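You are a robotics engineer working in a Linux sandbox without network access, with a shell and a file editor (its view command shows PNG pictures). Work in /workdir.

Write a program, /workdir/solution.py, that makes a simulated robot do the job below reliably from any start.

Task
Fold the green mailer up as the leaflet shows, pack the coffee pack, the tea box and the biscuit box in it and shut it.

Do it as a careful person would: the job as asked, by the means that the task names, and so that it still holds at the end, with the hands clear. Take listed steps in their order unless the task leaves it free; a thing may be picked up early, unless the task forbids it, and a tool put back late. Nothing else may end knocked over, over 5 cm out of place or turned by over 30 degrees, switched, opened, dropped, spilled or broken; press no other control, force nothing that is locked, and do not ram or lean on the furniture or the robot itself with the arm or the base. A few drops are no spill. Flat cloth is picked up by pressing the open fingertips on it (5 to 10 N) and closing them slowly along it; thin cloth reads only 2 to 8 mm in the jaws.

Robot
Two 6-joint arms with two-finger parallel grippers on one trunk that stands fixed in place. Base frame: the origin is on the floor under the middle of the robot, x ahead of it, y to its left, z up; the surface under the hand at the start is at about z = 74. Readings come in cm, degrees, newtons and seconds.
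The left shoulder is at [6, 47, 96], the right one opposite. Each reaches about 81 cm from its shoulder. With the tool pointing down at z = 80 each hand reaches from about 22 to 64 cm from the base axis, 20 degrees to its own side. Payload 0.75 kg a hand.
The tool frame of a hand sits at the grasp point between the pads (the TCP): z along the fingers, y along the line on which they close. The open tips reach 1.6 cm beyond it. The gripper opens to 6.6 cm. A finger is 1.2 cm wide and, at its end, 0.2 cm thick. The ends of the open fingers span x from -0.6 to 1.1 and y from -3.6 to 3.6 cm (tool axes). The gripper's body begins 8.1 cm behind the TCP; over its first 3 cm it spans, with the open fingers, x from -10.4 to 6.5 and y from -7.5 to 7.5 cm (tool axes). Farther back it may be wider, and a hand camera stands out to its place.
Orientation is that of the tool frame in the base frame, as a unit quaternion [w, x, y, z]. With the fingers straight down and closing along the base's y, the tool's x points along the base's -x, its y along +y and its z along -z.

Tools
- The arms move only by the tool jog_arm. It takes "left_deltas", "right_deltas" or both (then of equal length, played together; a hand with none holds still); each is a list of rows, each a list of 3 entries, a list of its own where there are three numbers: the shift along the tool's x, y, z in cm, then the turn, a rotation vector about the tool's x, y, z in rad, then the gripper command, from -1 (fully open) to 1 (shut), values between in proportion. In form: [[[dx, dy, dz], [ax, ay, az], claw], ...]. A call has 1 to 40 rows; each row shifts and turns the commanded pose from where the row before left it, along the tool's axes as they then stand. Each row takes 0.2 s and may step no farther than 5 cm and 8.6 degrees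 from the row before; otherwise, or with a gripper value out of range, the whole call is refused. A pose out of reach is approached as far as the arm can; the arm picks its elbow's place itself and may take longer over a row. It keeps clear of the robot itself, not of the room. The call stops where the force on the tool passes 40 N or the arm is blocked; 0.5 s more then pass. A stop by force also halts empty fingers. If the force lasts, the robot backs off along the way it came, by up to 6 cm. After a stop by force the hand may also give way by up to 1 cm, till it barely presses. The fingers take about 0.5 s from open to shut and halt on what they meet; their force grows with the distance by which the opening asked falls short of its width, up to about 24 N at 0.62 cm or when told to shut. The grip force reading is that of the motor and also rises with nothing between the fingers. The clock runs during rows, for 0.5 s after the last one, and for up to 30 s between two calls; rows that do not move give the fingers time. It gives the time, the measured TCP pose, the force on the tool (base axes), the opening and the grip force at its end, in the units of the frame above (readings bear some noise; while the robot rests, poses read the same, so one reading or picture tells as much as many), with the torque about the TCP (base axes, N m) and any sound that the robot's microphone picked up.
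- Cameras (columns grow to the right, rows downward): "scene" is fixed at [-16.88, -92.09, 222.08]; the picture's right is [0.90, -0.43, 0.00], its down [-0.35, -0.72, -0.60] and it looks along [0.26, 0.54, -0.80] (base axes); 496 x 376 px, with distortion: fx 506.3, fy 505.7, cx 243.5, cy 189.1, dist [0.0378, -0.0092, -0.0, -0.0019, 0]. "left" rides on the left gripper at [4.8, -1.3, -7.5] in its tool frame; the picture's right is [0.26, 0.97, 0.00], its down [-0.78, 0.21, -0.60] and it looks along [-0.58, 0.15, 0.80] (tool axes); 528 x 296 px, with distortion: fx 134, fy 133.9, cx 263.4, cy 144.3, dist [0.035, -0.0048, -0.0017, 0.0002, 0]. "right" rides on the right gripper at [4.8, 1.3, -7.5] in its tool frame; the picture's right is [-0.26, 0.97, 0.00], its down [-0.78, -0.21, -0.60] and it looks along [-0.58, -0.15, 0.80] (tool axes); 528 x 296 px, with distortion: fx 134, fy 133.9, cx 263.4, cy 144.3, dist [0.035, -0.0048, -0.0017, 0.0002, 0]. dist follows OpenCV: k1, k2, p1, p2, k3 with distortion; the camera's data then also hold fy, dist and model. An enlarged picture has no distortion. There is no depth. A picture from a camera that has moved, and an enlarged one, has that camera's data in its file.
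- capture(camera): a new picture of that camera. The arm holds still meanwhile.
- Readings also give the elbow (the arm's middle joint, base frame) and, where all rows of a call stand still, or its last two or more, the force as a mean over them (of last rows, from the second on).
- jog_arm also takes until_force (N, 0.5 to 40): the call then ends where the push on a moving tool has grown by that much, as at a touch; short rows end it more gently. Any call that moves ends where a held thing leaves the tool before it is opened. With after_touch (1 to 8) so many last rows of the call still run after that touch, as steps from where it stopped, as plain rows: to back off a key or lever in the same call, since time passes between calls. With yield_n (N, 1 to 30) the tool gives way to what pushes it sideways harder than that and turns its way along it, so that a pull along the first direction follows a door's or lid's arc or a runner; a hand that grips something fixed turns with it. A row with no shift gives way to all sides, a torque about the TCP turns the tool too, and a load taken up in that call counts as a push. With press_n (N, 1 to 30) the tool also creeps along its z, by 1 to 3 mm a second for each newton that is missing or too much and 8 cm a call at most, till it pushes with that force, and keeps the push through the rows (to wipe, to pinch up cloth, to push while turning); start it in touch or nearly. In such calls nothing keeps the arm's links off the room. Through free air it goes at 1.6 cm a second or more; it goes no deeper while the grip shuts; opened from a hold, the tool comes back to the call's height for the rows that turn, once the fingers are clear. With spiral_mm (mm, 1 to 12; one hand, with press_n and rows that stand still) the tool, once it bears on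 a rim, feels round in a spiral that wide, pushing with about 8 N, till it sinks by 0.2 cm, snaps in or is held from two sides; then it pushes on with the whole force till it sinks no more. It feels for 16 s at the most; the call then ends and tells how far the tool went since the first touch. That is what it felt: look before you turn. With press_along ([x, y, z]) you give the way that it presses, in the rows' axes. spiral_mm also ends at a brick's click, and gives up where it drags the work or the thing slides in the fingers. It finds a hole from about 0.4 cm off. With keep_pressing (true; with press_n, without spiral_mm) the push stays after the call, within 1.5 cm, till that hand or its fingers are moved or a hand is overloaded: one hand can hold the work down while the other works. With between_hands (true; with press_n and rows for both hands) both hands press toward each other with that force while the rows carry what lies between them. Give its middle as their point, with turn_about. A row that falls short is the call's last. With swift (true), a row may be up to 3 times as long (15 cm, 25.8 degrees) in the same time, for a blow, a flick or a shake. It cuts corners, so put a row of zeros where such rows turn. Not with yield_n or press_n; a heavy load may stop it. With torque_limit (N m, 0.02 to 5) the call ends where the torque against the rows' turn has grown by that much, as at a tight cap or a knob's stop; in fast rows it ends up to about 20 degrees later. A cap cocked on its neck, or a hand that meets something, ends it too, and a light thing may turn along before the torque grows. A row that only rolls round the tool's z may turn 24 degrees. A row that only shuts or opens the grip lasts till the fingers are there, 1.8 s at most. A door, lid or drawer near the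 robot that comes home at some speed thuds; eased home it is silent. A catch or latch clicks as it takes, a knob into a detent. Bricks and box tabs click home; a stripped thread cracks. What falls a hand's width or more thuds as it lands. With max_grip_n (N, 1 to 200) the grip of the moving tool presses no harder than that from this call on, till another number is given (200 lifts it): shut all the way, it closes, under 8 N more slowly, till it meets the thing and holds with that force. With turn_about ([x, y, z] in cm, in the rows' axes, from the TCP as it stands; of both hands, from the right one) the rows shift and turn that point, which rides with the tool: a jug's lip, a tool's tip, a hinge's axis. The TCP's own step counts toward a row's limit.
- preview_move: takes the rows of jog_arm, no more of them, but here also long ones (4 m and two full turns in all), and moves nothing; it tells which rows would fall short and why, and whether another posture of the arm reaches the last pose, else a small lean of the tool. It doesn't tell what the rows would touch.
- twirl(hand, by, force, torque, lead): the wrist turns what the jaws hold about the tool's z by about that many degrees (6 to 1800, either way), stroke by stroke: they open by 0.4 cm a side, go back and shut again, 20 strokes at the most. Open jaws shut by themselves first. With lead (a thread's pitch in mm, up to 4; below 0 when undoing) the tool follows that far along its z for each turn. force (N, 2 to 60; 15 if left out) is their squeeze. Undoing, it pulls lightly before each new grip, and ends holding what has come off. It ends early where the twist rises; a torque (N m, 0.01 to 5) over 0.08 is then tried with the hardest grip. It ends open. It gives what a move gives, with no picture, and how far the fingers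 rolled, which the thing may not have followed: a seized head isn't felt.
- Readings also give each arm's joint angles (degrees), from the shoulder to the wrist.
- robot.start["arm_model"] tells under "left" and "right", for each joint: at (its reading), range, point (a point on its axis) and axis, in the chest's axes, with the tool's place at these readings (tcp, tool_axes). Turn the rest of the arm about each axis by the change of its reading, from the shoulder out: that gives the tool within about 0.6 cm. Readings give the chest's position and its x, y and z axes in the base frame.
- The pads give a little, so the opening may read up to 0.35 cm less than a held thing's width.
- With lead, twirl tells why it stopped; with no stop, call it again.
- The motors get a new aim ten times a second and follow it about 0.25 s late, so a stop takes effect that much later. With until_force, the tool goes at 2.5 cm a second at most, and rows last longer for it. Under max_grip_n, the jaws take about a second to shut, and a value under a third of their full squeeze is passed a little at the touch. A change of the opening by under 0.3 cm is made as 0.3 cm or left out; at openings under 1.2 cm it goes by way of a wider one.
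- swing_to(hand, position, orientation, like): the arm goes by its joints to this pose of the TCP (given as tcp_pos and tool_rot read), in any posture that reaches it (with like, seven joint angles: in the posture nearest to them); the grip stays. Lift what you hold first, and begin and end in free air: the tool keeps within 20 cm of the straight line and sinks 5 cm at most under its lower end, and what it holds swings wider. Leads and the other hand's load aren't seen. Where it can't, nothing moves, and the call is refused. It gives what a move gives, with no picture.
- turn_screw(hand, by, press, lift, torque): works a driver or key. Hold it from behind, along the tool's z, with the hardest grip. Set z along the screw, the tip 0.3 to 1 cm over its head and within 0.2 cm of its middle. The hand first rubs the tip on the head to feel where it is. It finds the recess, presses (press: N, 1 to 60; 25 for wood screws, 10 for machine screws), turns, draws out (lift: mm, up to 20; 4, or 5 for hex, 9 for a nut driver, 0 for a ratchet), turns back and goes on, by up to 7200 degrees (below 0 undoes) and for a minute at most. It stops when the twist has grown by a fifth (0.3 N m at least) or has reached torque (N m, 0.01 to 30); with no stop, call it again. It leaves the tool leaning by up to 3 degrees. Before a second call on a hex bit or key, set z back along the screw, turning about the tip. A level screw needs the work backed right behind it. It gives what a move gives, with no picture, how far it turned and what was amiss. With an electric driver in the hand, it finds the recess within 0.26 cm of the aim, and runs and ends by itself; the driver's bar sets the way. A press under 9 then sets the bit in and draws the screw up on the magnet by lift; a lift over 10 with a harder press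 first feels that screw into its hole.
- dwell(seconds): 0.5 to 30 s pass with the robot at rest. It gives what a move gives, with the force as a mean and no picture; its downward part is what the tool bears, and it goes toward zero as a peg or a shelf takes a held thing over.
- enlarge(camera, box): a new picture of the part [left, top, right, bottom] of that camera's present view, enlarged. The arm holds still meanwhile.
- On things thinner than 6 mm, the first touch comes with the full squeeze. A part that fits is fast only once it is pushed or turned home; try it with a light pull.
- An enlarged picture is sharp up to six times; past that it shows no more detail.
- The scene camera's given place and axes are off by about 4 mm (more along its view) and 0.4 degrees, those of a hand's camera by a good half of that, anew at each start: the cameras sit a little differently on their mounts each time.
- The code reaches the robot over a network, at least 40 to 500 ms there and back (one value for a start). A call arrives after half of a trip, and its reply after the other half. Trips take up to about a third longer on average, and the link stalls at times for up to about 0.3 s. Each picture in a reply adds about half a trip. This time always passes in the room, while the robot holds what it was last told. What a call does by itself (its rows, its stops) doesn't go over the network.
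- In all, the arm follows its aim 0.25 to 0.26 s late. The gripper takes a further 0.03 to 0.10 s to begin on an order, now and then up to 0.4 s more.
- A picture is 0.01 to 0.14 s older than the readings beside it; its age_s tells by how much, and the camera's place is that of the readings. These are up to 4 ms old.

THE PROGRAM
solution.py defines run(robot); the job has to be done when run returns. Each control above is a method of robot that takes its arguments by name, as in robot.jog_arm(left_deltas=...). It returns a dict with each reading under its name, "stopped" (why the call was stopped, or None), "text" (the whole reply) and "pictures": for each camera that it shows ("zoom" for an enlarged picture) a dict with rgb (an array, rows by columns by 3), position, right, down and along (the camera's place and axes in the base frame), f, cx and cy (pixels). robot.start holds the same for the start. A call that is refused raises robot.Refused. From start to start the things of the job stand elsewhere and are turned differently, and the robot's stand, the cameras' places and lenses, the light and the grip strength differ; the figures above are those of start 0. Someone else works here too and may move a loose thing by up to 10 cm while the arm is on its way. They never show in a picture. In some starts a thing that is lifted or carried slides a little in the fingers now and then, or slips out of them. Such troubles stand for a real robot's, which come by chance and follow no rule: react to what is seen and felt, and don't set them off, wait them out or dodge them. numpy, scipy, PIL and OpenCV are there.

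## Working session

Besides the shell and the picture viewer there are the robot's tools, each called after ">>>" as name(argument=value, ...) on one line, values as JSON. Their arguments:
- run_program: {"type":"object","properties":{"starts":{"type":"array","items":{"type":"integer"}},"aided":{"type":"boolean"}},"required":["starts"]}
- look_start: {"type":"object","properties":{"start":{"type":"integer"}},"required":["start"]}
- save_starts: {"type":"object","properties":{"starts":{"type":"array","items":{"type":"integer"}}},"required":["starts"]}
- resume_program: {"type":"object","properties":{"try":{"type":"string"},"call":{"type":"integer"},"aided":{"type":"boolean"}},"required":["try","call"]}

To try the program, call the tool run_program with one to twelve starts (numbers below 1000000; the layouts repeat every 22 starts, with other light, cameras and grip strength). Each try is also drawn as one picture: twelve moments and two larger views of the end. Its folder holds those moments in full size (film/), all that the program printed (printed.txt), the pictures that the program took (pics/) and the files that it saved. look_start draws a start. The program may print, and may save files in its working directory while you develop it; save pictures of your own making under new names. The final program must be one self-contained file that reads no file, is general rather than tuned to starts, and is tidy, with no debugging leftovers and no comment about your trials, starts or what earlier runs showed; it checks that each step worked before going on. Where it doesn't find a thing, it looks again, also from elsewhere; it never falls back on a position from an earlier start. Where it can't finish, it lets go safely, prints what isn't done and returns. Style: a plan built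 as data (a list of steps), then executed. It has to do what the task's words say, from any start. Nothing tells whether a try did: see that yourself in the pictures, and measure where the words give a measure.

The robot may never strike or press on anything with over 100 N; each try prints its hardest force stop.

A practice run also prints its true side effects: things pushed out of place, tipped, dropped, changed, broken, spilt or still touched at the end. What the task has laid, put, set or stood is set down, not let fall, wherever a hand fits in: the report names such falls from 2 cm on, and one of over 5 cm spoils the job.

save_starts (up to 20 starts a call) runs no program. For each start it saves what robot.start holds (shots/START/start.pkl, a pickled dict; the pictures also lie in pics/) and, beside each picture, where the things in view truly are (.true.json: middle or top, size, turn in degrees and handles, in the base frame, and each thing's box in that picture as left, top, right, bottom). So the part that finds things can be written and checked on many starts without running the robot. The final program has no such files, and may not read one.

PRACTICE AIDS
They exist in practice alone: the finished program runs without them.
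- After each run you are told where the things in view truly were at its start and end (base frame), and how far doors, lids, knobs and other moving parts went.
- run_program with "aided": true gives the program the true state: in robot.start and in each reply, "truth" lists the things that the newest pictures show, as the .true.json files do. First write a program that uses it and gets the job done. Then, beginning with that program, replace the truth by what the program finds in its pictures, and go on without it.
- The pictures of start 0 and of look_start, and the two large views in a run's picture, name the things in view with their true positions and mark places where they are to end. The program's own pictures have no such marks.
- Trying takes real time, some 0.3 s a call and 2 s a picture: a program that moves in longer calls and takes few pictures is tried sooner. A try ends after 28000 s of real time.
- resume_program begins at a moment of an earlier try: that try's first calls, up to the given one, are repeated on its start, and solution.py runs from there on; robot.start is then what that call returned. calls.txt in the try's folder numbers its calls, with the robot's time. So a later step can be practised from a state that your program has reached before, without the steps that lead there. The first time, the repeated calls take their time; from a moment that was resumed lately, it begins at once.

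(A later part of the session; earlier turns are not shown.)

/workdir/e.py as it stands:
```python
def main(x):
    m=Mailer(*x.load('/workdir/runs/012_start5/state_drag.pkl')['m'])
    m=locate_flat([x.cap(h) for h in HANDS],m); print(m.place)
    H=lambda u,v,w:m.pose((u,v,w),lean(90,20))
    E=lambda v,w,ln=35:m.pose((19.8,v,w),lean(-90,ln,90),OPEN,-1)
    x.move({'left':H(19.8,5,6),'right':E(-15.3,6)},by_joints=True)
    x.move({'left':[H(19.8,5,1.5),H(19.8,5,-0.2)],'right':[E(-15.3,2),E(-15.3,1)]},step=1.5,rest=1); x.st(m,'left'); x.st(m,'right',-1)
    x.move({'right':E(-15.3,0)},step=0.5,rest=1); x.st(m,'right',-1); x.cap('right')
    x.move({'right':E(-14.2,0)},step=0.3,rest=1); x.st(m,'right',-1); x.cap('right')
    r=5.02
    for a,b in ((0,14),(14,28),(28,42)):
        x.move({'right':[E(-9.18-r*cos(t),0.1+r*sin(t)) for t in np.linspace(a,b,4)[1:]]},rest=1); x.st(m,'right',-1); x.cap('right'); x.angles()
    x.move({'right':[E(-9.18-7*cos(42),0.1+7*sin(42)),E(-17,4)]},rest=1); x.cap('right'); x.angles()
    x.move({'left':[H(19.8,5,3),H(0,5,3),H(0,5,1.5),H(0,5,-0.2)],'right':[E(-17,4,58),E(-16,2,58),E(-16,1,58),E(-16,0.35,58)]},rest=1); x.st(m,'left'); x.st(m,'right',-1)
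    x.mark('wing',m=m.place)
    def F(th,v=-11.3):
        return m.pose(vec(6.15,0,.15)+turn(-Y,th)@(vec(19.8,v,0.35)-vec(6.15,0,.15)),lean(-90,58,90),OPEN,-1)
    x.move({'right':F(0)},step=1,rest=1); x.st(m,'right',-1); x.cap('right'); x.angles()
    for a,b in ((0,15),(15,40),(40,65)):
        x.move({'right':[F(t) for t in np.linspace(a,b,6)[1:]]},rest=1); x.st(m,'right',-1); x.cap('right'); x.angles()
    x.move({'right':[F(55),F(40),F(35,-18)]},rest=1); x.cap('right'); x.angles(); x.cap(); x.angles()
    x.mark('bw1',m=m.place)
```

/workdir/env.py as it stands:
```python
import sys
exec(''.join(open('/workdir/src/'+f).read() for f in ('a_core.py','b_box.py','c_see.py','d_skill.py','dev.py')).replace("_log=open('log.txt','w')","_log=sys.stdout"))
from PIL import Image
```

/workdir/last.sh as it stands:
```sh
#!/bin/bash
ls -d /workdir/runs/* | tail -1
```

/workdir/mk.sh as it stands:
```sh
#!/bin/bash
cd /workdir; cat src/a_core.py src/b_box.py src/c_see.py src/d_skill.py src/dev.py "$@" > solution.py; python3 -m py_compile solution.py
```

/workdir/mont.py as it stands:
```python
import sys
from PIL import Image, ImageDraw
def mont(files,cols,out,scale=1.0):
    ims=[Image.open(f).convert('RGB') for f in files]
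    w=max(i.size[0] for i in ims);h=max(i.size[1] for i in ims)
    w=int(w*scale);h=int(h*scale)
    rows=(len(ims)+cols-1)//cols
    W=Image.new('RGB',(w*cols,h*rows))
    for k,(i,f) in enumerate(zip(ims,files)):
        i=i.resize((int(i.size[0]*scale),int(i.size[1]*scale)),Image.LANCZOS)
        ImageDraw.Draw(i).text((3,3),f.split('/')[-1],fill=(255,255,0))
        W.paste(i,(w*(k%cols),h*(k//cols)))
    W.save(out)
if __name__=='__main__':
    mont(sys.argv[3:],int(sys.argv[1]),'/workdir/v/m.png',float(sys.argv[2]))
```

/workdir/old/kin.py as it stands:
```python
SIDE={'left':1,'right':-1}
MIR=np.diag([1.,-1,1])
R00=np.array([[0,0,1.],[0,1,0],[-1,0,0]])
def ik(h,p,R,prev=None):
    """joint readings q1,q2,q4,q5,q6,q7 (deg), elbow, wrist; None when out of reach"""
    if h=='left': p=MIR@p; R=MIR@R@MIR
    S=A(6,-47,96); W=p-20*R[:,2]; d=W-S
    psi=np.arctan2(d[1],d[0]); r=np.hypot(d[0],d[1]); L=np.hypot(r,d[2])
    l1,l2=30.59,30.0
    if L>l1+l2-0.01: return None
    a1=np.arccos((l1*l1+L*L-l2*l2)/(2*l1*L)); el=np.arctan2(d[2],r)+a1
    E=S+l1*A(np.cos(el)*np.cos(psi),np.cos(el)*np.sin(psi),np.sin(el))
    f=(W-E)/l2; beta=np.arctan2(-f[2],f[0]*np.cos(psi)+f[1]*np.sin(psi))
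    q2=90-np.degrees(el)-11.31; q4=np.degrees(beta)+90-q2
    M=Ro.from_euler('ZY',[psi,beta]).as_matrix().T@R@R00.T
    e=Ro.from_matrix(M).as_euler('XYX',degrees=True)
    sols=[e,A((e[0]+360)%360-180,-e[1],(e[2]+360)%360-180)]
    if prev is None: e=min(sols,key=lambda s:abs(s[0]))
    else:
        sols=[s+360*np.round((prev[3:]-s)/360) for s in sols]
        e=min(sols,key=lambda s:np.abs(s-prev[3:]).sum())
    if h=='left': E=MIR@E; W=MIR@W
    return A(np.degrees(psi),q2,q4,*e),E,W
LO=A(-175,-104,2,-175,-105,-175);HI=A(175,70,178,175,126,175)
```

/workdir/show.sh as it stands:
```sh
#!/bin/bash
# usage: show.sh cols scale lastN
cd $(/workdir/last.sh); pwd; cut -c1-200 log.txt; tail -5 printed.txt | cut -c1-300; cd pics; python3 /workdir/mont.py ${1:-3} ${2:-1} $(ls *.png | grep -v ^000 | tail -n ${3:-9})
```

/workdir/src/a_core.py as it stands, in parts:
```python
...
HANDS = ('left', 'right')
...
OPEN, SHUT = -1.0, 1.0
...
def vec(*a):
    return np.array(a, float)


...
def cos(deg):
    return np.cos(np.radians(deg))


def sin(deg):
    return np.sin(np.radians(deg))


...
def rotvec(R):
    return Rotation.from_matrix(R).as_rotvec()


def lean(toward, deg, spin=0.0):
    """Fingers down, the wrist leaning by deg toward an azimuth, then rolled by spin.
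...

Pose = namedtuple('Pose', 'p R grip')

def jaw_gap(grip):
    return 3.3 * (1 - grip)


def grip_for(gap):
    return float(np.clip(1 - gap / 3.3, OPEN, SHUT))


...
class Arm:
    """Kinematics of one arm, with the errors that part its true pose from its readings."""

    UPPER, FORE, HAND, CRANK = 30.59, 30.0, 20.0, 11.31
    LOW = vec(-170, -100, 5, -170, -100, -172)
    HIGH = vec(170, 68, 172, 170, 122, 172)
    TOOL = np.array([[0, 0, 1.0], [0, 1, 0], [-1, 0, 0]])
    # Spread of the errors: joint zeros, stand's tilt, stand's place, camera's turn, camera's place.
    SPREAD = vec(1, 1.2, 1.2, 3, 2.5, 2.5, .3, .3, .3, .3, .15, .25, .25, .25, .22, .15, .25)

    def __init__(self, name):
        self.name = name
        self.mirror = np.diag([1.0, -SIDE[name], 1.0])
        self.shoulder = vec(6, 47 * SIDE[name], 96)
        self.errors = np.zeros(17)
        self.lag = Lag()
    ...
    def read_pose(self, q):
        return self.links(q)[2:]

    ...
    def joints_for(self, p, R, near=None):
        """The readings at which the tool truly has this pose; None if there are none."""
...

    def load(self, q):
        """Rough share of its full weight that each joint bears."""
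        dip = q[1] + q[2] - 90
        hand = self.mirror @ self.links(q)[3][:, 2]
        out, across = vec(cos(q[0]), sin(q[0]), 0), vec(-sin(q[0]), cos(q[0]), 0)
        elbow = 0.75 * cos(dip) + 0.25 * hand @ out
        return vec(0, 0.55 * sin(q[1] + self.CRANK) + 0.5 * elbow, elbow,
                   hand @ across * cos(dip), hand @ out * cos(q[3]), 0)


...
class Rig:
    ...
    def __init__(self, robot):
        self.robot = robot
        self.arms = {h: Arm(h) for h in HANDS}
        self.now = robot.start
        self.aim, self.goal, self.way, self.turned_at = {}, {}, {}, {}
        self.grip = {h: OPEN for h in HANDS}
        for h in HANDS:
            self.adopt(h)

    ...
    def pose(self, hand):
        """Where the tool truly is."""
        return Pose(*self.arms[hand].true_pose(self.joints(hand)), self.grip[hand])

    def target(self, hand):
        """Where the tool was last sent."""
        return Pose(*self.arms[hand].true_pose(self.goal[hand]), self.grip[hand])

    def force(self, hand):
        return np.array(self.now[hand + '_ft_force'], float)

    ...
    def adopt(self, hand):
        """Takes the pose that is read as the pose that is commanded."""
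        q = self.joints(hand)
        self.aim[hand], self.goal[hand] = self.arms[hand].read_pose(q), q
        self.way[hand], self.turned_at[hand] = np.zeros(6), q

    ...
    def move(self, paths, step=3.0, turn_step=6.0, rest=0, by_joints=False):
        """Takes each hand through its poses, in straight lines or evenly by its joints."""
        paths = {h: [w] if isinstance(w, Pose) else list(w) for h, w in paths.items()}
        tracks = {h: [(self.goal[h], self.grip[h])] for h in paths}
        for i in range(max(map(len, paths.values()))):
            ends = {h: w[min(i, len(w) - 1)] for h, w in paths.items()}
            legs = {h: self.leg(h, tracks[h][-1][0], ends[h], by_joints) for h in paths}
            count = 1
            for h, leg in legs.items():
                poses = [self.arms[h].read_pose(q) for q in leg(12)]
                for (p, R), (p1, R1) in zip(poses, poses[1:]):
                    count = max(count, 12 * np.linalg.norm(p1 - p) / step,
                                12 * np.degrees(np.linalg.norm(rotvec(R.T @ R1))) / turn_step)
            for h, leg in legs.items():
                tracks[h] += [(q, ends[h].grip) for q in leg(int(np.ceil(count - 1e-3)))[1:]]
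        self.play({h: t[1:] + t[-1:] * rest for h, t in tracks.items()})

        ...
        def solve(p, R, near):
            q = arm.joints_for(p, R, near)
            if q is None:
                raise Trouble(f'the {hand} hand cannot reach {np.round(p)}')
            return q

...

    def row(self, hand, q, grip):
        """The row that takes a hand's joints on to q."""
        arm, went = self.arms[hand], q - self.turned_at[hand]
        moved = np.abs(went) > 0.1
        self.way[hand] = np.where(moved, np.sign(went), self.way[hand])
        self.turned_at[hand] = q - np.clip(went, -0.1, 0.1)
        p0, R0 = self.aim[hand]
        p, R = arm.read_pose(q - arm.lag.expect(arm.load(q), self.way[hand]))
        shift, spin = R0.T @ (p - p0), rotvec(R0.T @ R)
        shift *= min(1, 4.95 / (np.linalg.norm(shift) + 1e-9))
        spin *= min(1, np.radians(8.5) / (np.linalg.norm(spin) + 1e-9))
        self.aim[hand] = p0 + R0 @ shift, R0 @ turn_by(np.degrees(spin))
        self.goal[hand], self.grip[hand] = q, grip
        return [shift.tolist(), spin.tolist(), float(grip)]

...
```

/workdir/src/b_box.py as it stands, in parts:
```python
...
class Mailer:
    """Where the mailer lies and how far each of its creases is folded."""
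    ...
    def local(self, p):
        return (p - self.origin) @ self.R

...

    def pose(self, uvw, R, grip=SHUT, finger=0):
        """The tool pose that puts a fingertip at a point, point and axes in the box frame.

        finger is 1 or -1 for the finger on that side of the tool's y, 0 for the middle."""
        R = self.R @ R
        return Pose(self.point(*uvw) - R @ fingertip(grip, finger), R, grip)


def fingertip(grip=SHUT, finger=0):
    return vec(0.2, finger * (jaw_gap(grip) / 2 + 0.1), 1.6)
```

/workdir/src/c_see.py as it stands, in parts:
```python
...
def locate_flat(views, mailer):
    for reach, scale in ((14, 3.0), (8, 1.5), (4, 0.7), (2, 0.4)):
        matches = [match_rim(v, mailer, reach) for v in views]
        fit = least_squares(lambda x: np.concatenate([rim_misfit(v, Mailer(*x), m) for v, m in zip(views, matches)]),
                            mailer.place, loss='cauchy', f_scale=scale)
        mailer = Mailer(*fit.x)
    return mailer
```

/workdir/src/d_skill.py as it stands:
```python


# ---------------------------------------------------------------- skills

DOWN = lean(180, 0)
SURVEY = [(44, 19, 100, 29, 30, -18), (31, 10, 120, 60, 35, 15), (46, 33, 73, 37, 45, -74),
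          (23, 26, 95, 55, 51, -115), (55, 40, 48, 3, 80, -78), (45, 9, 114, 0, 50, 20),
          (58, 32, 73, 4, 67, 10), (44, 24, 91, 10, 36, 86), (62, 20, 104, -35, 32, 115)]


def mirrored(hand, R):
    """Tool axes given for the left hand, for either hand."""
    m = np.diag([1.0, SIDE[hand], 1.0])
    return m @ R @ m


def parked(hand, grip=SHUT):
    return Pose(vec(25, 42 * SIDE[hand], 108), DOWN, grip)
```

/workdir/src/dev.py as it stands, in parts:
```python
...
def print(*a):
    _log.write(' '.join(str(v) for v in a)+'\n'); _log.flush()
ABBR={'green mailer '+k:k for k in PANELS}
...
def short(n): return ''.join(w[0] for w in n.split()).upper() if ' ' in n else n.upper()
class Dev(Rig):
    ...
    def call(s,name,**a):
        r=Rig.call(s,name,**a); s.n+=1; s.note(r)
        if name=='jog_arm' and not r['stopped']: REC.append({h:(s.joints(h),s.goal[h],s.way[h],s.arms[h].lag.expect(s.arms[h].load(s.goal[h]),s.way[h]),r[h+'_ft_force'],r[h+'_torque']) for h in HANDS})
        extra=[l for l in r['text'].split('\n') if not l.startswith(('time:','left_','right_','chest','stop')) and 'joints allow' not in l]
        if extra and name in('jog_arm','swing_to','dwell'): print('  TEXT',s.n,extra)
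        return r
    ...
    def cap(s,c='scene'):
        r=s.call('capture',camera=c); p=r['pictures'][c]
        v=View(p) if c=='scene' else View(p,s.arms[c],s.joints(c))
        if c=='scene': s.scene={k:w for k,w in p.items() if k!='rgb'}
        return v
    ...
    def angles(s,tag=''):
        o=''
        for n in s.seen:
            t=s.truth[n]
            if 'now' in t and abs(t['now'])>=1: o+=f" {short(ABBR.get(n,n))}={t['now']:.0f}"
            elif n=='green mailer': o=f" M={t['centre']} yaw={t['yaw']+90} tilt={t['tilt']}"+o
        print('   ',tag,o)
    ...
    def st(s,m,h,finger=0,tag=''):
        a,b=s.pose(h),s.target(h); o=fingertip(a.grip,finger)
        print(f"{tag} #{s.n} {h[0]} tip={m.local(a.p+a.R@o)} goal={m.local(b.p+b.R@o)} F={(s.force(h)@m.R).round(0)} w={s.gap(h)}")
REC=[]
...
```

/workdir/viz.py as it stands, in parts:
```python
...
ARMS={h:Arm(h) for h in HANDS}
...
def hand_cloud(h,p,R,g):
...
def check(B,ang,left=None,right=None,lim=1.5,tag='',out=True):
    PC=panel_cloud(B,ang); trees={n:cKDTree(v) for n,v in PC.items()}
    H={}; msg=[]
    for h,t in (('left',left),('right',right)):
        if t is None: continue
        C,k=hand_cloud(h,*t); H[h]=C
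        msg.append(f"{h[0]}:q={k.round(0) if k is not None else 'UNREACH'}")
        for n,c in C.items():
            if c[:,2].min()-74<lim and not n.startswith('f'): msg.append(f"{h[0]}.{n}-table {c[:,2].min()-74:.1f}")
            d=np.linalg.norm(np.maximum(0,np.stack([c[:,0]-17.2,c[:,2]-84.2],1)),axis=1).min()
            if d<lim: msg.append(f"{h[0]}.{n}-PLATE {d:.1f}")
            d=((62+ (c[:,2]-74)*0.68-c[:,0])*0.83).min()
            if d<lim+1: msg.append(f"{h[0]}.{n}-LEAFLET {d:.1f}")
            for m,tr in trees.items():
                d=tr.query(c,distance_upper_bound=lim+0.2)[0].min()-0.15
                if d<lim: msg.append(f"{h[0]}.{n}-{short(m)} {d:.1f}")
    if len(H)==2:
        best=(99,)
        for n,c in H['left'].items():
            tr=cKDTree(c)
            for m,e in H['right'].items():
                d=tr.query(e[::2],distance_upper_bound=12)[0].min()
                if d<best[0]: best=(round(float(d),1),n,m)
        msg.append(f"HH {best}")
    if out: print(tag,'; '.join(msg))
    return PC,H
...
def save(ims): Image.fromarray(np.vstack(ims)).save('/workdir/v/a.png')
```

View /workdir/v/m.png

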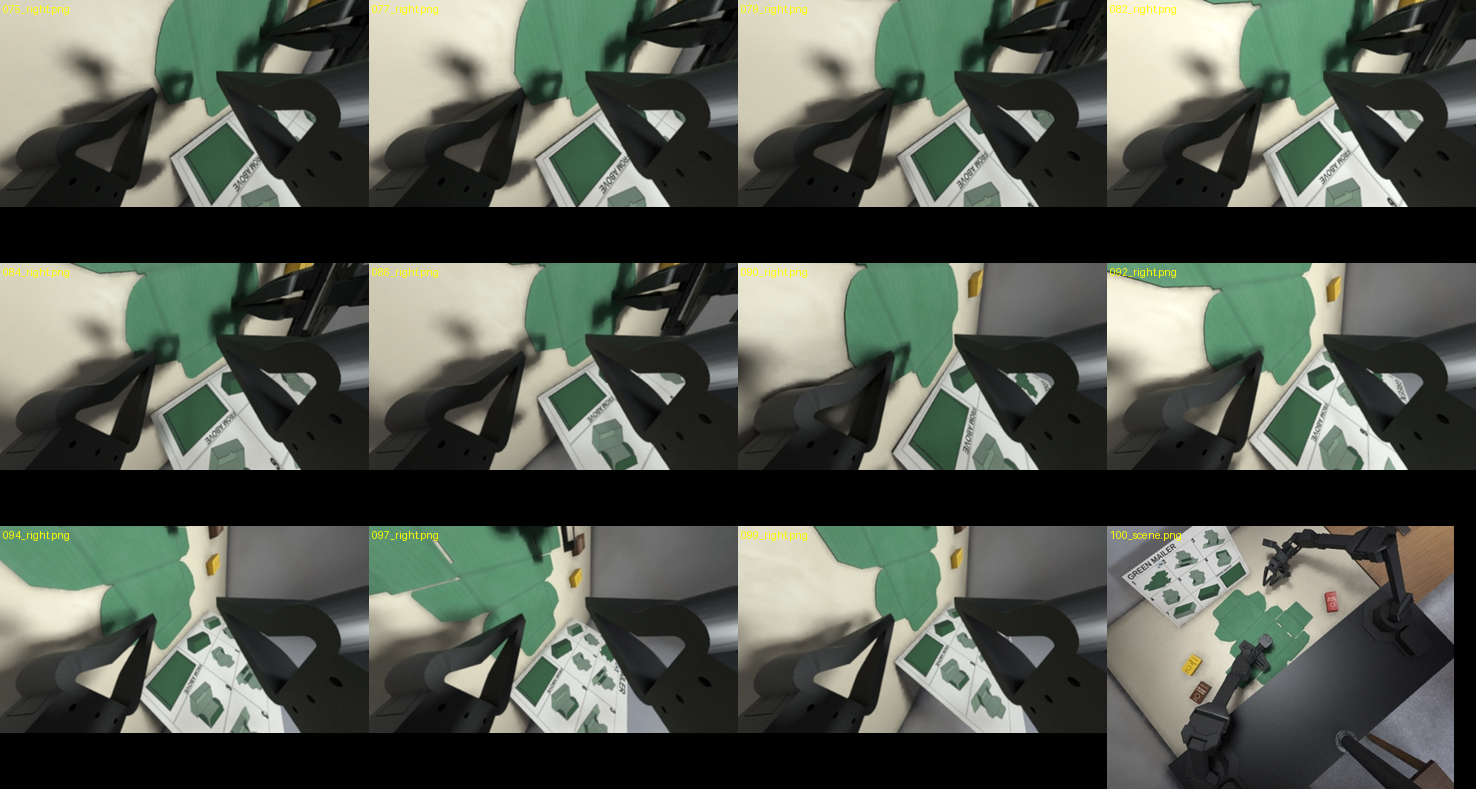

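```bash
cd /workdir && sed -n '/^def run/,$p' runs/010*/solution.py | head -40; head -30 runs/010*/log.txt | cut -c1-150; ls runs/013_start5/pics | head -30 | tr '\n' ' '
```

```text
def run(robot):
    x=X(robot)
    x.go(left=([25,42,108],DOWN),right=([35,-30,100],DOWN,1))
    x.cap(); x.angles()
    B=box_of(x)
    RL=tilt(90,25)
    HL=B.tip([0,2,-1.3],RL)
    RR=tilt(-90,35,90); O=A(0.2,-3.4,1.6)
    T=lambda v,z,R=RR:B.tip([0,v,z],R,-1,O)
    x.go(right=[T(-25.5,10),T(-25.5,2)],left=[B.tip([0,2,15],RL),B.tip([0,2,3],RL)],hold=3)
    r=x.go(right=T(-25.5,-2),step=0.3,until_force=4); x.st(B,'right',O)
    zc=B.inv(x.pose('right')[0]+x.pose('right')[1]@O)[2]
    x.go(left=HL,hold=2); x.st(B,'left',TIP)
    x.go(right=T(-22.8,zc+0.1),step=0.25,hold=1); x.st(B,'right',O)
    x.go(right=T(-22.8,zc+1.2),step=0.25,hold=1); x.st(B,'right',O)
    for a in (15,30,45,60,75,90,105,120):
        r=5.8
        x.go(right=T(-17.3-r*np.cos(np.radians(a)),zc+0.9+r*np.sin(np.radians(a)),tilt(-90,35+max(0,a-30)*0.4,90)),step=0.4,hold=1); x.st(B,'right',O)
        x.cap('right'); x.angles()
    x.go(right=T(-26,12,tilt(-90,60,90)),step=2,hold=1)
    x.cap('right'); x.angles()
    robot.dwell(seconds=5)
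    x.cap('right'); x.angles()
    robot.dwell(seconds=20)
    x.cap('right'); x.angles()
     M=[28.8, 5.4, 74.1] yaw=-80.0 tilt=0 RIW=0 RWT=0 ROW=0 RBE=0 RFE=-0 LIW=0 LWT=0 RLW=0 LOW=0 LBE=0 LFE=-0
STOPPED stopped in row 10 (right hand): the force on the tool changed by as much as was asked; the commanded pose now lies on the row's line, as far a
 #9.8 r tip=[  0.27 -25.26   0.45] cmd=[  0.   -25.5    0.47] F=[1. 2. 3.] w=6.5
 #11.2 l tip=[0.26 1.33 0.36] cmd=[ 0.   2.  -1.3] F=[-5. 11. 21.] w=0.0
 #14.2 r tip=[  0.13 -23.96   0.66] cmd=[ -0.   -22.8    0.55] F=[-11. -20.  10.] w=6.61
 #16.1 r tip=[  0.12 -23.97   0.67] cmd=[ -0.   -22.8    1.65] F=[  0. -10.  -3.] w=6.61
 #17.7 r tip=[  0.11 -23.83   1.9 ] cmd=[  0.   -22.9    2.85] F=[ 2. -7. -4.] w=6.61
     M=[29.1, 5.1, 74.1] yaw=-80.0 tilt=0 RIW=6 RWT=5 ROW=0 BW=0 FW=0 LOW=0 RFE=0 RBE=0 LBE=0 LFE=0 LWT=-0
 #19.4 r tip=[  0.07 -23.34   3.24] cmd=[  0.   -22.32   4.25] F=[-0. -9. -2.] w=6.61
     M=[29.1, 5.1, 74.1] yaw=-80.0 tilt=0 RIW=12 RWT=12 ROW=-0 BW=0 FW=0 LOW=0 RFE=0 LBE=0 RBE=0 LFE=0 LWT=-0
 #21.1 r tip=[  0.31 -21.9    5.31] cmd=[ -0.   -21.4    5.45] F=[ 2. -6.  5.] w=6.61
     M=[29.2, 5.2, 74.1] yaw=-80.0 tilt=0 RIW=37 RWT=10 BW=0 FW=0 ROW=-0 LOW=0 RFE=0 LBE=0 LFE=0 RBE=0 LWT=-0
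 #22.9 r tip=[  0.33 -20.05   6.66] cmd=[ -0.   -20.2    6.37] F=[ 2.  2. -0.] w=6.61
     M=[29.2, 5.1, 74.1] yaw=-80.0 tilt=0 RIW=21 BW=0 RWT=-1 FW=0 ROW=0 LOW=0 RFE=0 LBE=0 LFE=0 RBE=0 LWT=-0
 #24.9 r tip=[  0.34 -18.55   7.55] cmd=[ -0.   -18.8    6.95] F=[-1.  0.  2.] w=6.61
     M=[29.2, 5.1, 74.1] yaw=-80.0 tilt=0 BW=0 RIW=21 FW=0 RWT=-1 ROW=0 LOW=0 LBE=0 RFE=0 LFE=0 LWT=-0 RBE=0
 #26.5 r tip=[  0.46 -17.04   7.8 ] cmd=[ -0.   -17.3    7.15] F=[1. 1. 2.] w=6.61
     M=[29.2, 5.1, 74.1] yaw=-80.0 tilt=0 BW=0 FW=0 RIW=21 RWT=-1 ROW=0 LOW=0 RFE=0 LBE=0 LFE=0 LWT=-0 RBE=0
 #28.0 r tip=[  0.25 -15.81   7.47] cmd=[ -0.   -15.8    6.95] F=[-2. -1.  2.] w=6.61
     M=[29.2, 5.1, 74.1] yaw=-80.0 tilt=0 BW=0 FW=0 ROW=0 RWT=-1 RIW=21 LOW=0 RFE=0 LBE=0 LFE=0 LWT=-0 RBE=0
 #29.6 r tip=[  0.03 -14.5    6.72] cmd=[  0.   -14.4    6.37] F=[-5. -2.  3.] w=6.61
     M=[29.2, 5.1, 74.1] yaw=-80.0 tilt=0 BW=0 ROW=0 FW=0 RWT=-1 RIW=21 LOW=0 RFE=0 LBE=0 LFE=0 RBE=0 LWT=-0
     M=[29.2, 5.1, 74.1] yaw=-80.0 tilt=0 BW=0 FW=0 LOW=0 LBE=0 RIW=21 LFE=0 LWT=-0 ROW=0 RWT=-1 RBE=0 RFE=0
     M=[29.2, 5.1, 74.1] yaw=-80.0 tilt=0 BW=0 FW=0 LOW=0 LBE=0 RIW=21 LFE=0 LWT=-0 ROW=0 RWT=-1 RBE=0 RFE=0
     M=[29.3, 5.0, 74.1] yaw=-80.0 tilt=0 BW=0 FW=0 LOW=0 LBE=0 LFE=0 RIW=21 LWT=-0 ROW=0 RWT=-1 RBE=0 RFE=0
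068_scene.json 068_scene.png 069_left.json 069_left.png 070_right.json 070_right.png 075_right.json 075_right.png 077_right.json 077_right.png 079_right.json 079_right.png 082_right.json 082_right.png 084_right.json 084_right.png 086_right.json 086_right.png 090_right.json 090_right.png 092_right.json 092_right.png 094_right.json 094_right.png 097_right.json 097_right.png 099_right.json 099_right.png 100_scene.json 100_scene.png 
```

```bash
cd /workdir && python3 - <<'EOF'
s=open('e.py').read()
s=s.replace("x.move({'right':E(-14.2,0)},step=0.3,rest=1); x.st(m,'right',-1); x.cap('right')","x.move({'right':E(-13.45,0)},step=0.3,rest=1); x.st(m,'right',-1)")
s=s.replace("x.st(m,'right',-1); x.cap('right')\n    x.move({'right':E(-13.45","x.st(m,'right',-1)\n    x.move({'right':E(-13.45")
s=s.replace("r=5.02","r=4.27").replace("((0,14),(14,28),(28,42))","((0,10),(10,25),(25,40),(40,55))").replace("E(-9.18-7*cos(42),0.1+7*sin(42))","E(-9.18-7*cos(50),0.1+7*sin(50))").replace("H(19.8,5,-0.2)","H(19.8,5,-0.7)")
open('e.py','w').write(s)
EOF
./mk.sh e.py
```

```text
(no output)
```

>>> resume_program(try="012_start5", call=53, aided=true)

```text
start 5: the program ran to its end; ended at 142 s after 28 calls; force stops 0; side effects: welcome is still touched; picture: runs/014_start5/film.png
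truly, at the start (base frame, cm): green mailer middle [28.8, 5.4, 74.1], turned -80.0 degrees; coffee pack middle [33.4, 35.1, 75.6], turned -163.0 degrees; green mailer inside top [29.2, 5.5, 74.3], turned -80.0 degrees; tea box middle [45.6, 30.5, 75.5], turned -164.0 degrees; biscuit box middle [27.5, -37.1, 75.3], turned -123.0 degrees; green mailer right outer wall middle [31.1, -7.9, 74.1], turned to 0.0 degrees (shut 90.0, open 0.0); green mailer right back ear middle [40.0, -5.6, 74.1], turned to 0.0 degrees (shut 90.0, open 0.0); green mailer right wall top middle [31.7, -11.3, 74.1], turned to 0.0 degrees (shut 90.0, open 0.0); green mailer right inner wall middle [32.3, -14.7, 74.1], turned to 0.0 degrees (shut 90.0, open 0.0); green mailer right front ear middle [22.0, -8.7, 74.1], turned to -0.0 degrees (shut 90.0, open 0.0); green mailer back wall middle [38.0, 7.0, 74.1], turned to -0.0 degrees (shut 90.0, open 0.0); green mailer right lid wing middle [49.1, -2.8, 74.1], turned to 0.0 degrees (shut 90.0, open 0.0); green mailer front wall middle [19.7, 3.9, 74.1], turned to 0.0 degrees (shut 90.0, open 0.0); green mailer left back ear middle [35.7, 19.5, 74.1], turned to 0.0 degrees (shut 90.0, open 0.0); green mailer lid middle [47.0, 8.5, 74.1], turned to -0.0 degrees (shut 90.0, open 0.0); green mailer left inner wall middle [25.4, 25.5, 74.1], turned to 0.0 degrees (shut 90.0, open 0.0)
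truly, at the end (base frame, cm): green mailer middle [31.1, -2.5, 74.1], turned -84.0 degrees; coffee pack middle [33.4, 35.1, 75.6], turned -163.0 degrees; green mailer inside top [31.5, -2.4, 74.3], turned -84.0 degrees; tea box middle [45.6, 30.5, 75.5], turned -164.0 degrees; biscuit box middle [27.5, -37.1, 75.3], turned -123.0 degrees; green mailer left outer wall middle [29.7, 11.0, 74.1], turned to 0.0 degrees (shut 90.0, open 0.0); green mailer front wall middle [21.9, -3.4, 74.2], turned to 0.1 degrees (shut 90.0, open 0.0); green mailer left front ear middle [20.6, 9.2, 74.2], turned to 0.0 degrees (shut 90.0, open 0.0); green mailer back wall middle [40.4, -1.5, 74.1], turned to 0.0 degrees (shut 90.0, open 0.0); green mailer left back ear middle [38.9, 11.2, 74.2], turned to 0.0 degrees (shut 90.0, open 0.0); green mailer right lid wing middle [50.8, -12.0, 74.2], turned to -0.0 degrees (shut 90.0, open 0.0); green mailer left inner wall middle [29.0, 17.8, 74.2], turned to -0.0 degrees (shut 90.0, open 0.0); green mailer right back ear middle [41.6, -14.2, 74.2], turned to 0.0 degrees (shut 90.0, open 0.0); green mailer right outer wall middle [32.5, -15.9, 74.2], turned to 0.0 degrees (shut 90.0, open 0.0); green mailer left lid wing middle [48.3, 11.0, 74.2], turned to 0.1 degrees (shut 90.0, open 0.0); green mailer lid middle [49.4, -0.5, 74.2], turned to -0.0 degrees (shut 90.0, open 0.0)
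truly, parts that move: green mailer right outer wall turns from 90 (shut) to 0 (open) degrees: 0 at the start, 0 to 0.1 on the way, 0 at the end; green mailer right back ear turns from 90 (shut) to 0 (open) degrees: 0 at the start, 0 to 0 on the way, 0 at the end; green mailer right wall top turns from 90 (shut) to 0 (open) degrees: 0 at the start, 0 to 0 on the way, 0 at the end; green mailer right inner wall turns from 90 (shut) to 0 (open) degrees: 0 at the start, 0 to 0 on the way, -0 at the end; green mailer right front ear turns from 90 (shut) to 0 (open) degrees: -0 at the start, -0 to -0 on the way, 0 at the end; green mailer back wall turns from 90 (shut) to 0 (open) degrees: -0 at the start, -0 to -0 on the way, 0 at the end; green mailer right lid wing turns from 90 (shut) to 0 (open) degrees: 0 at the start, 0 to 5.9 on the way, -0 at the end; green mailer front wall turns from 90 (shut) to 0 (open) degrees: 0 at the start, 0 to 0.2 on the way, 0.1 at the end
```

```bash
cd /workdir && ./show.sh 4 0.7 12
```

```text
/workdir/runs/014_start5
[30.78 -2.43  5.29]
 #57 l tip=[20.07  4.9   0.31] goal=[19.8  5.  -0.7] F=[-9.  9.  9.] w=0.0
 #57 r tip=[ 19.78 -15.57   0.91] goal=[ 19.8 -15.3   1. ] F=[ 1. -0.  2.] w=6.57
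 #58 r tip=[ 19.58 -15.59  -0.08] goal=[ 19.8 -15.3   0. ] F=[-8. -4.  6.] w=6.57
 #59 r tip=[ 20.41 -14.87  -0.09] goal=[ 19.8  -13.45   0.  ] F=[-10. -11.   4.] w=6.61
 #60 r tip=[ 20.52 -14.78   0.54] goal=[ 19.8  -13.39   0.84] F=[ 5. -6. -4.] w=6.61
      M=[31.1, -2.3, 74.2] yaw=6.0 tilt=0 RW=6
 #62 r tip=[ 19.76 -13.17   1.79] goal=[ 19.8  -13.05   1.9 ] F=[-1. -1. -3.] w=6.57
      M=[31.1, -2.3, 74.2] yaw=6.0 tilt=0
 #64 r tip=[ 19.71 -12.59   2.74] goal=[ 19.8  -12.45   2.84] F=[-1. -0. -4.] w=6.57
      M=[31.1, -2.3, 74.2] yaw=6.0 tilt=0
 #66 r tip=[ 19.75 -11.78   3.56] goal=[ 19.8  -11.63   3.6 ] F=[-2. -1. -5.] w=6.57
      M=[31.1, -2.4, 74.2] yaw=6.0 tilt=0
      M=[31.1, -2.4, 74.2] yaw=6.0 tilt=0
 #70 l tip=[-0.02  5.    0.35] goal=[ 0.   5.  -0.2] F=[0. 1. 9.] w=0.0
 #70 r tip=[ 19.89 -15.99   0.32] goal=[ 19.8  -16.     0.35] F=[-7. -1.  3.] w=6.57
MARK wing call 70
 #71 r tip=[ 19.81 -11.43   0.33] goal=[ 19.8  -11.3    0.35] F=[-8. -3.  3.] w=6.57
      M=[31.1, -2.5, 74.1] yaw=6.0 tilt=0
 #73 r tip=[ 19.29 -11.28   3.81] goal=[ 19.28 -11.3    3.88] F=[ 6.  3. -4.] w=6.57
      M=[31.1, -2.5, 74.1] yaw=6.0 tilt=0
 #75 r tip=[ 16.6  -11.4    8.96] goal=[ 16.48 -11.3    9.08] F=[ 8.  2. -3.] w=6.57
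      M=[31.1, -2.5, 74.1] yaw=6.0 tilt=0
 #77 r tip=[ 11.79 -11.44  12.45] goal=[ 11.74 -11.3   12.61] F=[ 9.  2. -3.] w=6.57
      M=[31.1, -2.5, 74.1] yaw=6.0 tilt=0
      M=[31.1, -2.5, 74.1] yaw=6.0 tilt=0
      M=[31.1, -2.5, 74.1] yaw=6.0 tilt=0
MARK bw1 call 81
```

```bash
cd /workdir && python3 - <<'EOF'
s=open('src/a_core.py').read()
s=s.replace('''    def load(self, q):''','''    def jacobian(self, q):
        """The tool's shift (cm) and turn (rad) for one radian of each joint."""
        p, R = self.read_pose(q)
        moved = [self.read_pose(q + d) for d in 0.01 * np.eye(6)]
        return np.array([np.r_[p1 - p, rotvec(R1 @ R.T)] for p1, R1 in moved]).T / np.radians(0.01)

    def load(self, q):''')
open('src/a_core.py','w').write(s)
EOF
cat > fr3.py <<'EOF'
exec(open('viz.py').read())
import glob
Tq=[];Er=[]
for f in sorted(glob.glob('runs/01[3-9]*/rec.pkl')):
  for e in pickle.load(open(f,'rb')):
    for h,(q,goal,way,lag,F,M) in e.items():
        J=ARMS[h].jacobian(q); t=J.T@np.r_[np.array(F)/100,M]
        if np.abs(q-goal).max()>0.9 and (not Er or min(np.abs(q-goal-v).max() for v in Er[-4:])>0.15): Tq.append(t); Er.append(q-goal); print(h[0],t.round(1),(q-goal).round(1),way.astype(int))
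EOF
python3 fr3.py
```

```text
l [-0.1 -3.8 -1.2  0.1  0.6  0. ] [-0.2 -1.   1.  -0.2 -0.3  0.3] [-1  1  1  1 -1 -1]
l [-0.4 -5.7 -2.1  0.2  0.5  0. ] [-0.2 -1.   1.1 -0.  -0.3  0.3] [-1  1  1  1 -1 -1]
l [ 0.5 -2.3  1.7 -0.   2.5 -0. ] [-0.1 -1.   0.1  0.1  0.3 -0. ] [-1  1 -1  1 -1 -1]
r [-2.5  0.2  3.1 -1.3  1.8  0. ] [-1.4  0.1 -0.2 -0.9  0.4  0.4] [ 1  1 -1 -1 -1  1]
l [-0.4 -3.2  0.5 -0.   1.8  0. ] [-0.3 -0.9 -0.1  0.1  0.3 -0. ] [-1  1 -1  1 -1 -1]
r [-4.7  2.1  0.5 -1.3 -1.3 -0. ] [-1.5  0.4 -0.3 -0.5  0.1 -0.2] [ 1 -1 -1 -1  1  1]
```

```bash
cd /workdir && cp e.py e_bw.py && cat > e.py <<'EOF'
def main(x):
    m=Mailer(*x.load('/workdir/runs/012_start5/state_drag.pkl')['m'])
    for (u,v),R in (((12,-22),lean(-90,20)),((19,-19),lean(-60,10,90)),((0,-5),lean(-90,10))):
        H=lambda a,b,w:m.pose((u+a,v+b,w+(0.3 if v==-5 else 0)),R)
        x.move({'right':H(0,0,8)},by_joints=True); x.move({'right':H(0,0,1)})
        for d in ((0,0,0),(0,0,-.5),(0,0,-1),(0,0,-1.5),(.5,0,-1.5),(0,.5,-1.5),(-.5,0,-1.5),(0,-.5,-1.5),(0,-1,-1.5),(.7,-.7,-1.5),(-.7,.7,-1.5),(0,0,-1.5),(0,0,-1),(0,0,-.5)):
            try: x.move({'right':H(*d)},step=0.4,rest=1)
            except Trouble as e: print(e); break
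            if v==-22: x.st(m,'right')
        x.move({'right':H(0,0,8)})
EOF
./mk.sh e.py
```

```text
(no output)
```

>>> resume_program(try="012_start5", call=53)

```text
start 5: the program ran to its end; ended at 166 s after 41 calls; force stops 1, the hardest at 46 N; side effects: none; picture: runs/015_start5/film.png
truly, at the start (base frame, cm): green mailer middle [28.8, 5.4, 74.1], turned -80.0 degrees; coffee pack middle [33.4, 35.1, 75.6], turned -163.0 degrees; green mailer inside top [29.2, 5.5, 74.3], turned -80.0 degrees; tea box middle [45.6, 30.5, 75.5], turned -164.0 degrees; biscuit box middle [27.5, -37.1, 75.3], turned -123.0 degrees; green mailer right outer wall middle [31.1, -7.9, 74.1], turned to 0.0 degrees (shut 90.0, open 0.0); green mailer right back ear middle [40.0, -5.6, 74.1], turned to 0.0 degrees (shut 90.0, open 0.0); green mailer right wall top middle [31.7, -11.3, 74.1], turned to 0.0 degrees (shut 90.0, open 0.0); green mailer right inner wall middle [32.3, -14.7, 74.1], turned to 0.0 degrees (shut 90.0, open 0.0); green mailer right front ear middle [22.0, -8.7, 74.1], turned to -0.0 degrees (shut 90.0, open 0.0); green mailer back wall middle [38.0, 7.0, 74.1], turned to -0.0 degrees (shut 90.0, open 0.0); green mailer right lid wing middle [49.1, -2.8, 74.1], turned to 0.0 degrees (shut 90.0, open 0.0); green mailer front wall middle [19.7, 3.9, 74.1], turned to 0.0 degrees (shut 90.0, open 0.0); green mailer left back ear middle [35.7, 19.5, 74.1], turned to 0.0 degrees (shut 90.0, open 0.0); green mailer lid middle [47.0, 8.5, 74.1], turned to -0.0 degrees (shut 90.0, open 0.0); green mailer left inner wall middle [25.4, 25.5, 74.1], turned to 0.0 degrees (shut 90.0, open 0.0)
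truly, at the end (base frame, cm): green mailer middle [30.9, -1.6, 74.2], turned -84.0 degrees; coffee pack middle [33.4, 35.1, 75.6], turned -163.0 degrees; green mailer inside top [31.3, -1.6, 74.3], turned -84.0 degrees; tea box middle [45.6, 30.5, 75.5], turned -164.0 degrees; biscuit box middle [27.5, -37.1, 75.3], turned -123.0 degrees; green mailer right outer wall middle [32.3, -15.1, 74.2], turned to 0.0 degrees (shut 90.0, open 0.0); green mailer left outer wall middle [29.5, 11.8, 74.2], turned to -0.0 degrees (shut 90.0, open 0.0); green mailer right front ear middle [23.1, -15.2, 74.2], turned to 0.0 degrees (shut 90.0, open 0.0); green mailer right wall top middle [32.6, -18.5, 74.2], turned to -0.0 degrees (shut 90.0, open 0.0); green mailer front wall middle [21.7, -2.6, 74.2], turned to 0.1 degrees (shut 90.0, open 0.0); green mailer left wall top middle [29.1, 15.3, 74.2], turned to 0.0 degrees (shut 90.0, open 0.0); green mailer left front ear middle [20.4, 10.1, 74.2], turned to 0.0 degrees (shut 90.0, open 0.0); green mailer right back ear middle [41.3, -13.4, 74.2], turned to 0.0 degrees (shut 90.0, open 0.0); green mailer left back ear middle [38.7, 12.0, 74.2], turned to 0.0 degrees (shut 90.0, open 0.0); green mailer back wall middle [40.1, -0.7, 74.2], turned to -0.0 degrees (shut 90.0, open 0.0); green mailer right inner wall middle [33.0, -21.9, 74.2], turned to -0.0 degrees (shut 90.0, open 0.0)
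truly, parts that move: green mailer right outer wall turns from 90 (shut) to 0 (open) degrees: 0 at the start, 0 to 0.1 on the way, 0 at the end; green mailer right back ear turns from 90 (shut) to 0 (open) degrees: 0 at the start, 0 to 0 on the way, 0 at the end; green mailer right wall top turns from 90 (shut) to 0 (open) degrees: 0 at the start, 0 to 0 on the way, -0 at the end; green mailer right inner wall turns from 90 (shut) to 0 (open) degrees: 0 at the start, 0 to 0 on the way, -0 at the end; green mailer right front ear turns from 90 (shut) to 0 (open) degrees: -0 at the start, -0 to -0 on the way, 0 at the end; green mailer back wall turns from 90 (shut) to 0 (open) degrees: -0 at the start, -0 to -0 on the way, -0 at the end; green mailer right lid wing turns from 90 (shut) to 0 (open) degrees: 0 at the start, 0 to 0.3 on the way, 0.3 at the end; green mailer front wall turns from 90 (shut) to 0 (open) degrees: 0 at the start, 0 to 0.2 on the way, 0.1 at the end
```

```bash
cd /workdir && cat $(./last.sh)/log.txt | cut -c1-150; cat > fr3.py <<'EOF'
exec(open('viz.py').read())
import glob
Tq=[];Er=[]
for f in sorted(glob.glob('runs/015*/rec.pkl')):
  for e in pickle.load(open(f,'rb')):
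        q,goal,way,lag,F,M=e['right']
        J=ARMS['right'].jacobian(q); t=J.T@np.r_[np.array(F)/100,M]
        Tq.append(t); Er.append(q-goal+lag)
Tq=np.array(Tq);Er=np.array(Er); print(len(Tq))
im=np.full((300,1500,3),255,np.uint8)
for i in range(5):
    k=np.polyfit(Tq[:,i],Er[:,i],1); print(i,k,'res',np.std(Er[:,i]-np.polyval(k,Tq[:,i])).round(2),'tau',Tq[:,i].min().round(1),Tq[:,i].max().round(1),'err',Er[:,i].min().round(1),Er[:,i].max().round(1))
    sx=140/np.abs(Tq[:,i]).max(); sy=140/np.abs(Er[:,i]).max()
    cv2.line(im,(i*300,150),(i*300+300,150),(200,200,200)); cv2.line(im,(i*300+150,0),(i*300+150,300),(200,200,200))
    for t,e in zip(Tq[:,i],Er[:,i]): cv2.circle(im,(int(i*300+150+t*sx),int(150-e*sy)),2,(0,0,0))
Image.fromarray(im).save('v/a.png')
EOF
python3 fr3.py
```

```text
 #56 r tip=[ 12.22 -22.16   0.19] goal=[ 12. -22.   0.] F=[ 2. -0.  6.] w=0.0
 #57 r tip=[ 12.14 -22.14   0.1 ] goal=[ 12.  -22.   -0.5] F=[-3. -5. 19.] w=0.0
 #58 r tip=[ 12.18 -22.13   0.1 ] goal=[ 12. -22.  -1.] F=[-18. -13.  30.] w=0.0
an arm was stopped: stopped in row 3 (right hand): the force on the tool passed its limit at 46 N (the readings are from after the stop); the commande
40
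0 [ 0.34 -0.13] res 0.17 tau -1.8 1.9 err -0.8 0.5
1 [0.34 0.43] res 0.9 tau -7.6 2.3 err -1.6 1.9
2 [0.21 0.09] res 0.26 tau -4.0 3.5 err -1.0 0.9
3 [ 0.07 -0.29] res 0.49 tau -0.5 0.7 err -1.2 0.4
4 [0.07 0.32] res 0.4 tau -2.1 3.7 err -0.6 1.4
```

View /workdir/v/a.png

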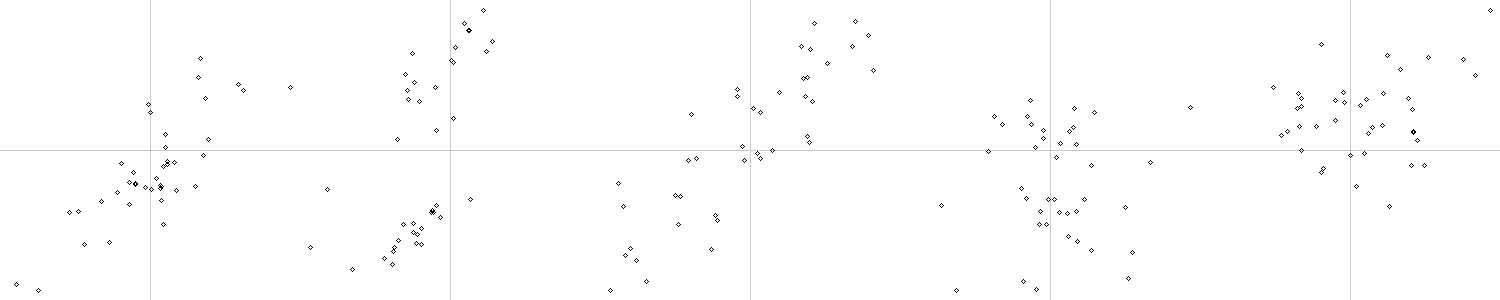

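```bash
cd /workdir && cat > t2.py <<'EOF'
exec(open('viz.py').read())
m=Mailer(30.7,-2.4,5.3)
for c in ((0.38,0.2,0.2,0.45,0.45,0.8),(0.38,0.2,0.2,0.45,0.25,0.8)):
  for h,P,d,F in (('right',m.pose((12,-22,0),lean(-90,20)),(-0.18,0.13,-1.1),(-20,-13,27)),('left',Mailer(29,5,9).pose((0,8,0),lean(90,28)),(-.16,.29,-.71),(-6,16,19)),
                ('right',Mailer(29,5,9).pose((0,-8,0),lean(-90,28)),(-.13,-.14,-.71),(-7,-8,10)),('right',m.pose((19.8,-14,0),lean(-90,35,90),OPEN,-1),(-.6,1.42,.09),(-2,-8,0)),('left',m.pose((19.8,5,0),lean(90,20)),(-.27,.1,-1),(-9,10,7))):
    a=ARMS[h]; q=a.joints_for(P.p,P.R); J=a.jacobian(q); Jt=J[:3]+np.cross(J[3:].T,P.R@fingertip(P.grip,-1 if P.grip<0 else 0)).T
    C=m.R.T@Jt@np.diag(np.radians(c))@Jt.T@m.R/100
    print(h,-np.linalg.solve(C,d).round(0),F,'cm per 10N: z',10*C[2],'v',10*C[1])
EOF
python3 t2.py
```

```text
right [-11.  -8.  23.] (-20, -13, 27) cm per 10N: z [0.64 0.25 0.89] v [-0.33  1.31  0.25]
left [-4.  8. 18.] (-6, 16, 19) cm per 10N: z [ 0.31 -0.58  0.74] v [ 0.14  0.93 -0.58]
right [-4. -7. 12.] (-7, -8, 10) cm per 10N: z [0.53 0.61 1.13] v [-0.35  1.03  0.61]
right [-2. -9.  3.] (-2, -8, 0) cm per 10N: z [0.71 0.37 1.39] v [-0.73  1.83  0.37]
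left [-4.  6. 10.] (-9, 10, 7) cm per 10N: z [ 0.62 -0.68  1.69] v [ 0.9   1.57 -0.68]
right [-15.  -9.  26.] (-20, -13, 27) cm per 10N: z [0.64 0.25 0.89] v [-0.32  1.31  0.25]
left [-4.  8. 18.] (-6, 16, 19) cm per 10N: z [ 0.34 -0.56  0.73] v [ 0.08  0.9  -0.56]
right [-5. -8. 13.] (-7, -8, 10) cm per 10N: z [0.52 0.6  1.13] v [-0.37  1.02  0.6 ]
right [-2. -9.  3.] (-2, -8, 0) cm per 10N: z [0.72 0.37 1.39] v [-0.72  1.83  0.37]
left [-6.  8. 11.] (-9, 10, 7) cm per 10N: z [ 0.59 -0.66  1.69] v [ 0.97  1.52 -0.66]
```

```bash
cd /workdir && python3 - <<'EOF'
s=open('src/a_core.py').read()
s=s.replace("Pose = namedtuple('Pose', 'p R grip')","# push is the force, in newtons and base axes, that the fingertips are to exert on what they touch.\nPose = namedtuple('Pose', 'p R grip push', defaults=[np.zeros(3)])")
s=s.replace("""    # Spread of""","""    GIVE = vec(0.38, 0.2, 0.2, 0.45, 0.3, 0.8)  # degrees for one N m
    # Spread of""")
a=s.index("    def jacobian"); b=s.index("    def load(self")
s=s[:a]+'''    def strain(self, q, push):
        """How far the joints' aim must lie beyond q for the fingertips to exert a force."""
        if not push.any():
            return np.zeros(6)
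        work = [push @ (p + R @ fingertip()) for p, R in map(self.read_pose, [q, *(q + 0.01 * np.eye(6))])]
        return self.GIVE * (np.array(work[1:]) - work[0]) / np.radians(0.01) / 100

'''+s[b:]
s=s.replace("def grip_for(gap):","def fingertip(grip=SHUT, finger=0):\n    return vec(0.2, finger * (jaw_gap(grip) / 2 + 0.1), 1.6)\n\n\ndef grip_for(gap):")
s=s.replace("self.aim, self.goal, self.way, self.turned_at = {}, {}, {}, {}","self.aim, self.goal, self.push, self.way, self.turned_at = {}, {}, {}, {}, {}")
s=s.replace("self.way[hand], self.turned_at[hand] = np.zeros(6), q","self.push[hand], self.way[hand], self.turned_at[hand] = np.zeros(3), np.zeros(6), q")
s=s.replace("tracks = {h: [(self.goal[h], self.grip[h])] for h in paths}","tracks = {h: [(self.goal[h], self.grip[h], self.push[h])] for h in paths}")
s=s.replace("""            count = 1
            for h, leg in legs.items():
""","""            count = 1
            for h, leg in legs.items():
                count = max(count, np.linalg.norm(ends[h].push - tracks[h][-1][2]) / 4)
""")
s=s.replace("""            for h, leg in legs.items():
                tracks[h] += [(q, ends[h].grip) for q in leg(int(np.ceil(count - 1e-3)))[1:]]
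""","""            count = int(np.ceil(count - 1e-3))
            for h, leg in legs.items():
                pushes = np.linspace(tracks[h][-1][2], ends[h].push, count + 1)
                tracks[h] += [(q, ends[h].grip, push) for q, push in zip(leg(count), pushes)][1:]
""")
s=s.replace("""    def row(self, hand, q, grip):
        \"\"\"The row that takes a hand's joints on to q.\"\"\"
        arm, went = self.arms[hand], q - self.turned_at[hand]
""","""    def row(self, hand, goal, grip, push):
        \"\"\"The row that takes a hand's joints on to their goal.\"\"\"
        arm = self.arms[hand]
        q = goal + arm.strain(goal, push)
        went = q - self.turned_at[hand]
""")
s=s.replace("self.goal[hand], self.grip[hand] = q, grip","self.goal[hand], self.grip[hand], self.push[hand] = goal, grip, push")
open('src/a_core.py','w').write(s)
s=open('src/b_box.py').read()
s=s[:s.index("\n\ndef fingertip")]
s=s.replace("def pose(self, uvw, R, grip=SHUT, finger=0):","def pose(self, uvw, R, grip=SHUT, finger=0, push=(0, 0, 0)):").replace("R, grip)\n","R, grip, self.R @ vec(*push))\n")
open('src/b_box.py','w').write(s)
s=open('viz.py').read(); s=s.replace("hand_cloud(h,*t)","hand_cloud(h,*t[:3])"); open('viz.py','w').write(s)
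s=open('src/dev.py').read()
s=s.replace("o+=f\" {short(ABBR.get(n,n))}={t['now']:.0f}\"","o+=f\" {short(ABBR.get(n,n))}={t['now']:.1f}\"")
s=s.replace("        if name=='jog_arm' and not r['stopped']: REC","        if 0: REC")
open('src/dev.py','w').write(s)
EOF
cat > e.py <<'EOF'
def main(x):
    m=Mailer(*x.load('/workdir/runs/012_start5/state_drag.pkl')['m'])
    m=locate_flat([x.cap(h) for h in HANDS],m)
    for (u,v0,r,hu),N,ln in (((19.8,9.18,5.37,19.8),12,35),((8.8,10.0,5.7,8.8),12,20),((0,17.32,6.1,0),12,45)):
        H=lambda w,f=0:m.pose((hu,5,w),lean(90,20),push=(0,-N*0.0,-f))
        E=lambda v,w,push=(0,0,0):m.pose((u,v,w),lean(-90,ln,90),OPEN,-1,push)
        e=-v0-r-0.1
        x.move({'left':H(6),'right':E(e-0.8,6)},by_joints=True)
        x.move({'left':[H(1.5),H(0.35),H(0.35,20)],'right':[E(e-.8,2),E(e-.8,1),E(e-.8,0.05)]},step=1.5,rest=1); x.st(m,'left'); x.st(m,'right',-1)
        x.move({'right':[E(e,0.05),E(e,0.05,(0,N,0))]},step=0.3,rest=1); x.st(m,'right',-1)
        for t in (3,7,12,18,25,35,45):
            x.move({'right':E(-v0-(r+.1)*cos(t),0.12+(r+.1)*sin(t),(0,N*cos(t),-N*sin(t)))},step=0.3,rest=1); x.st(m,'right',-1); x.cap('right'); x.angles()
            tip=m.local(x.pose('right').p-x.target('right').p+m.origin)
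            if tip[1]>0.9: break
        x.move({'right':[E(-v0-(r+2)*cos(t),1+(r+2)*sin(t)),E(e-2,7)],'left':[H(0.35),H(6)]},rest=1); x.cap('right'); x.angles()
EOF
./mk.sh e.py
```

```text
(no output)
```

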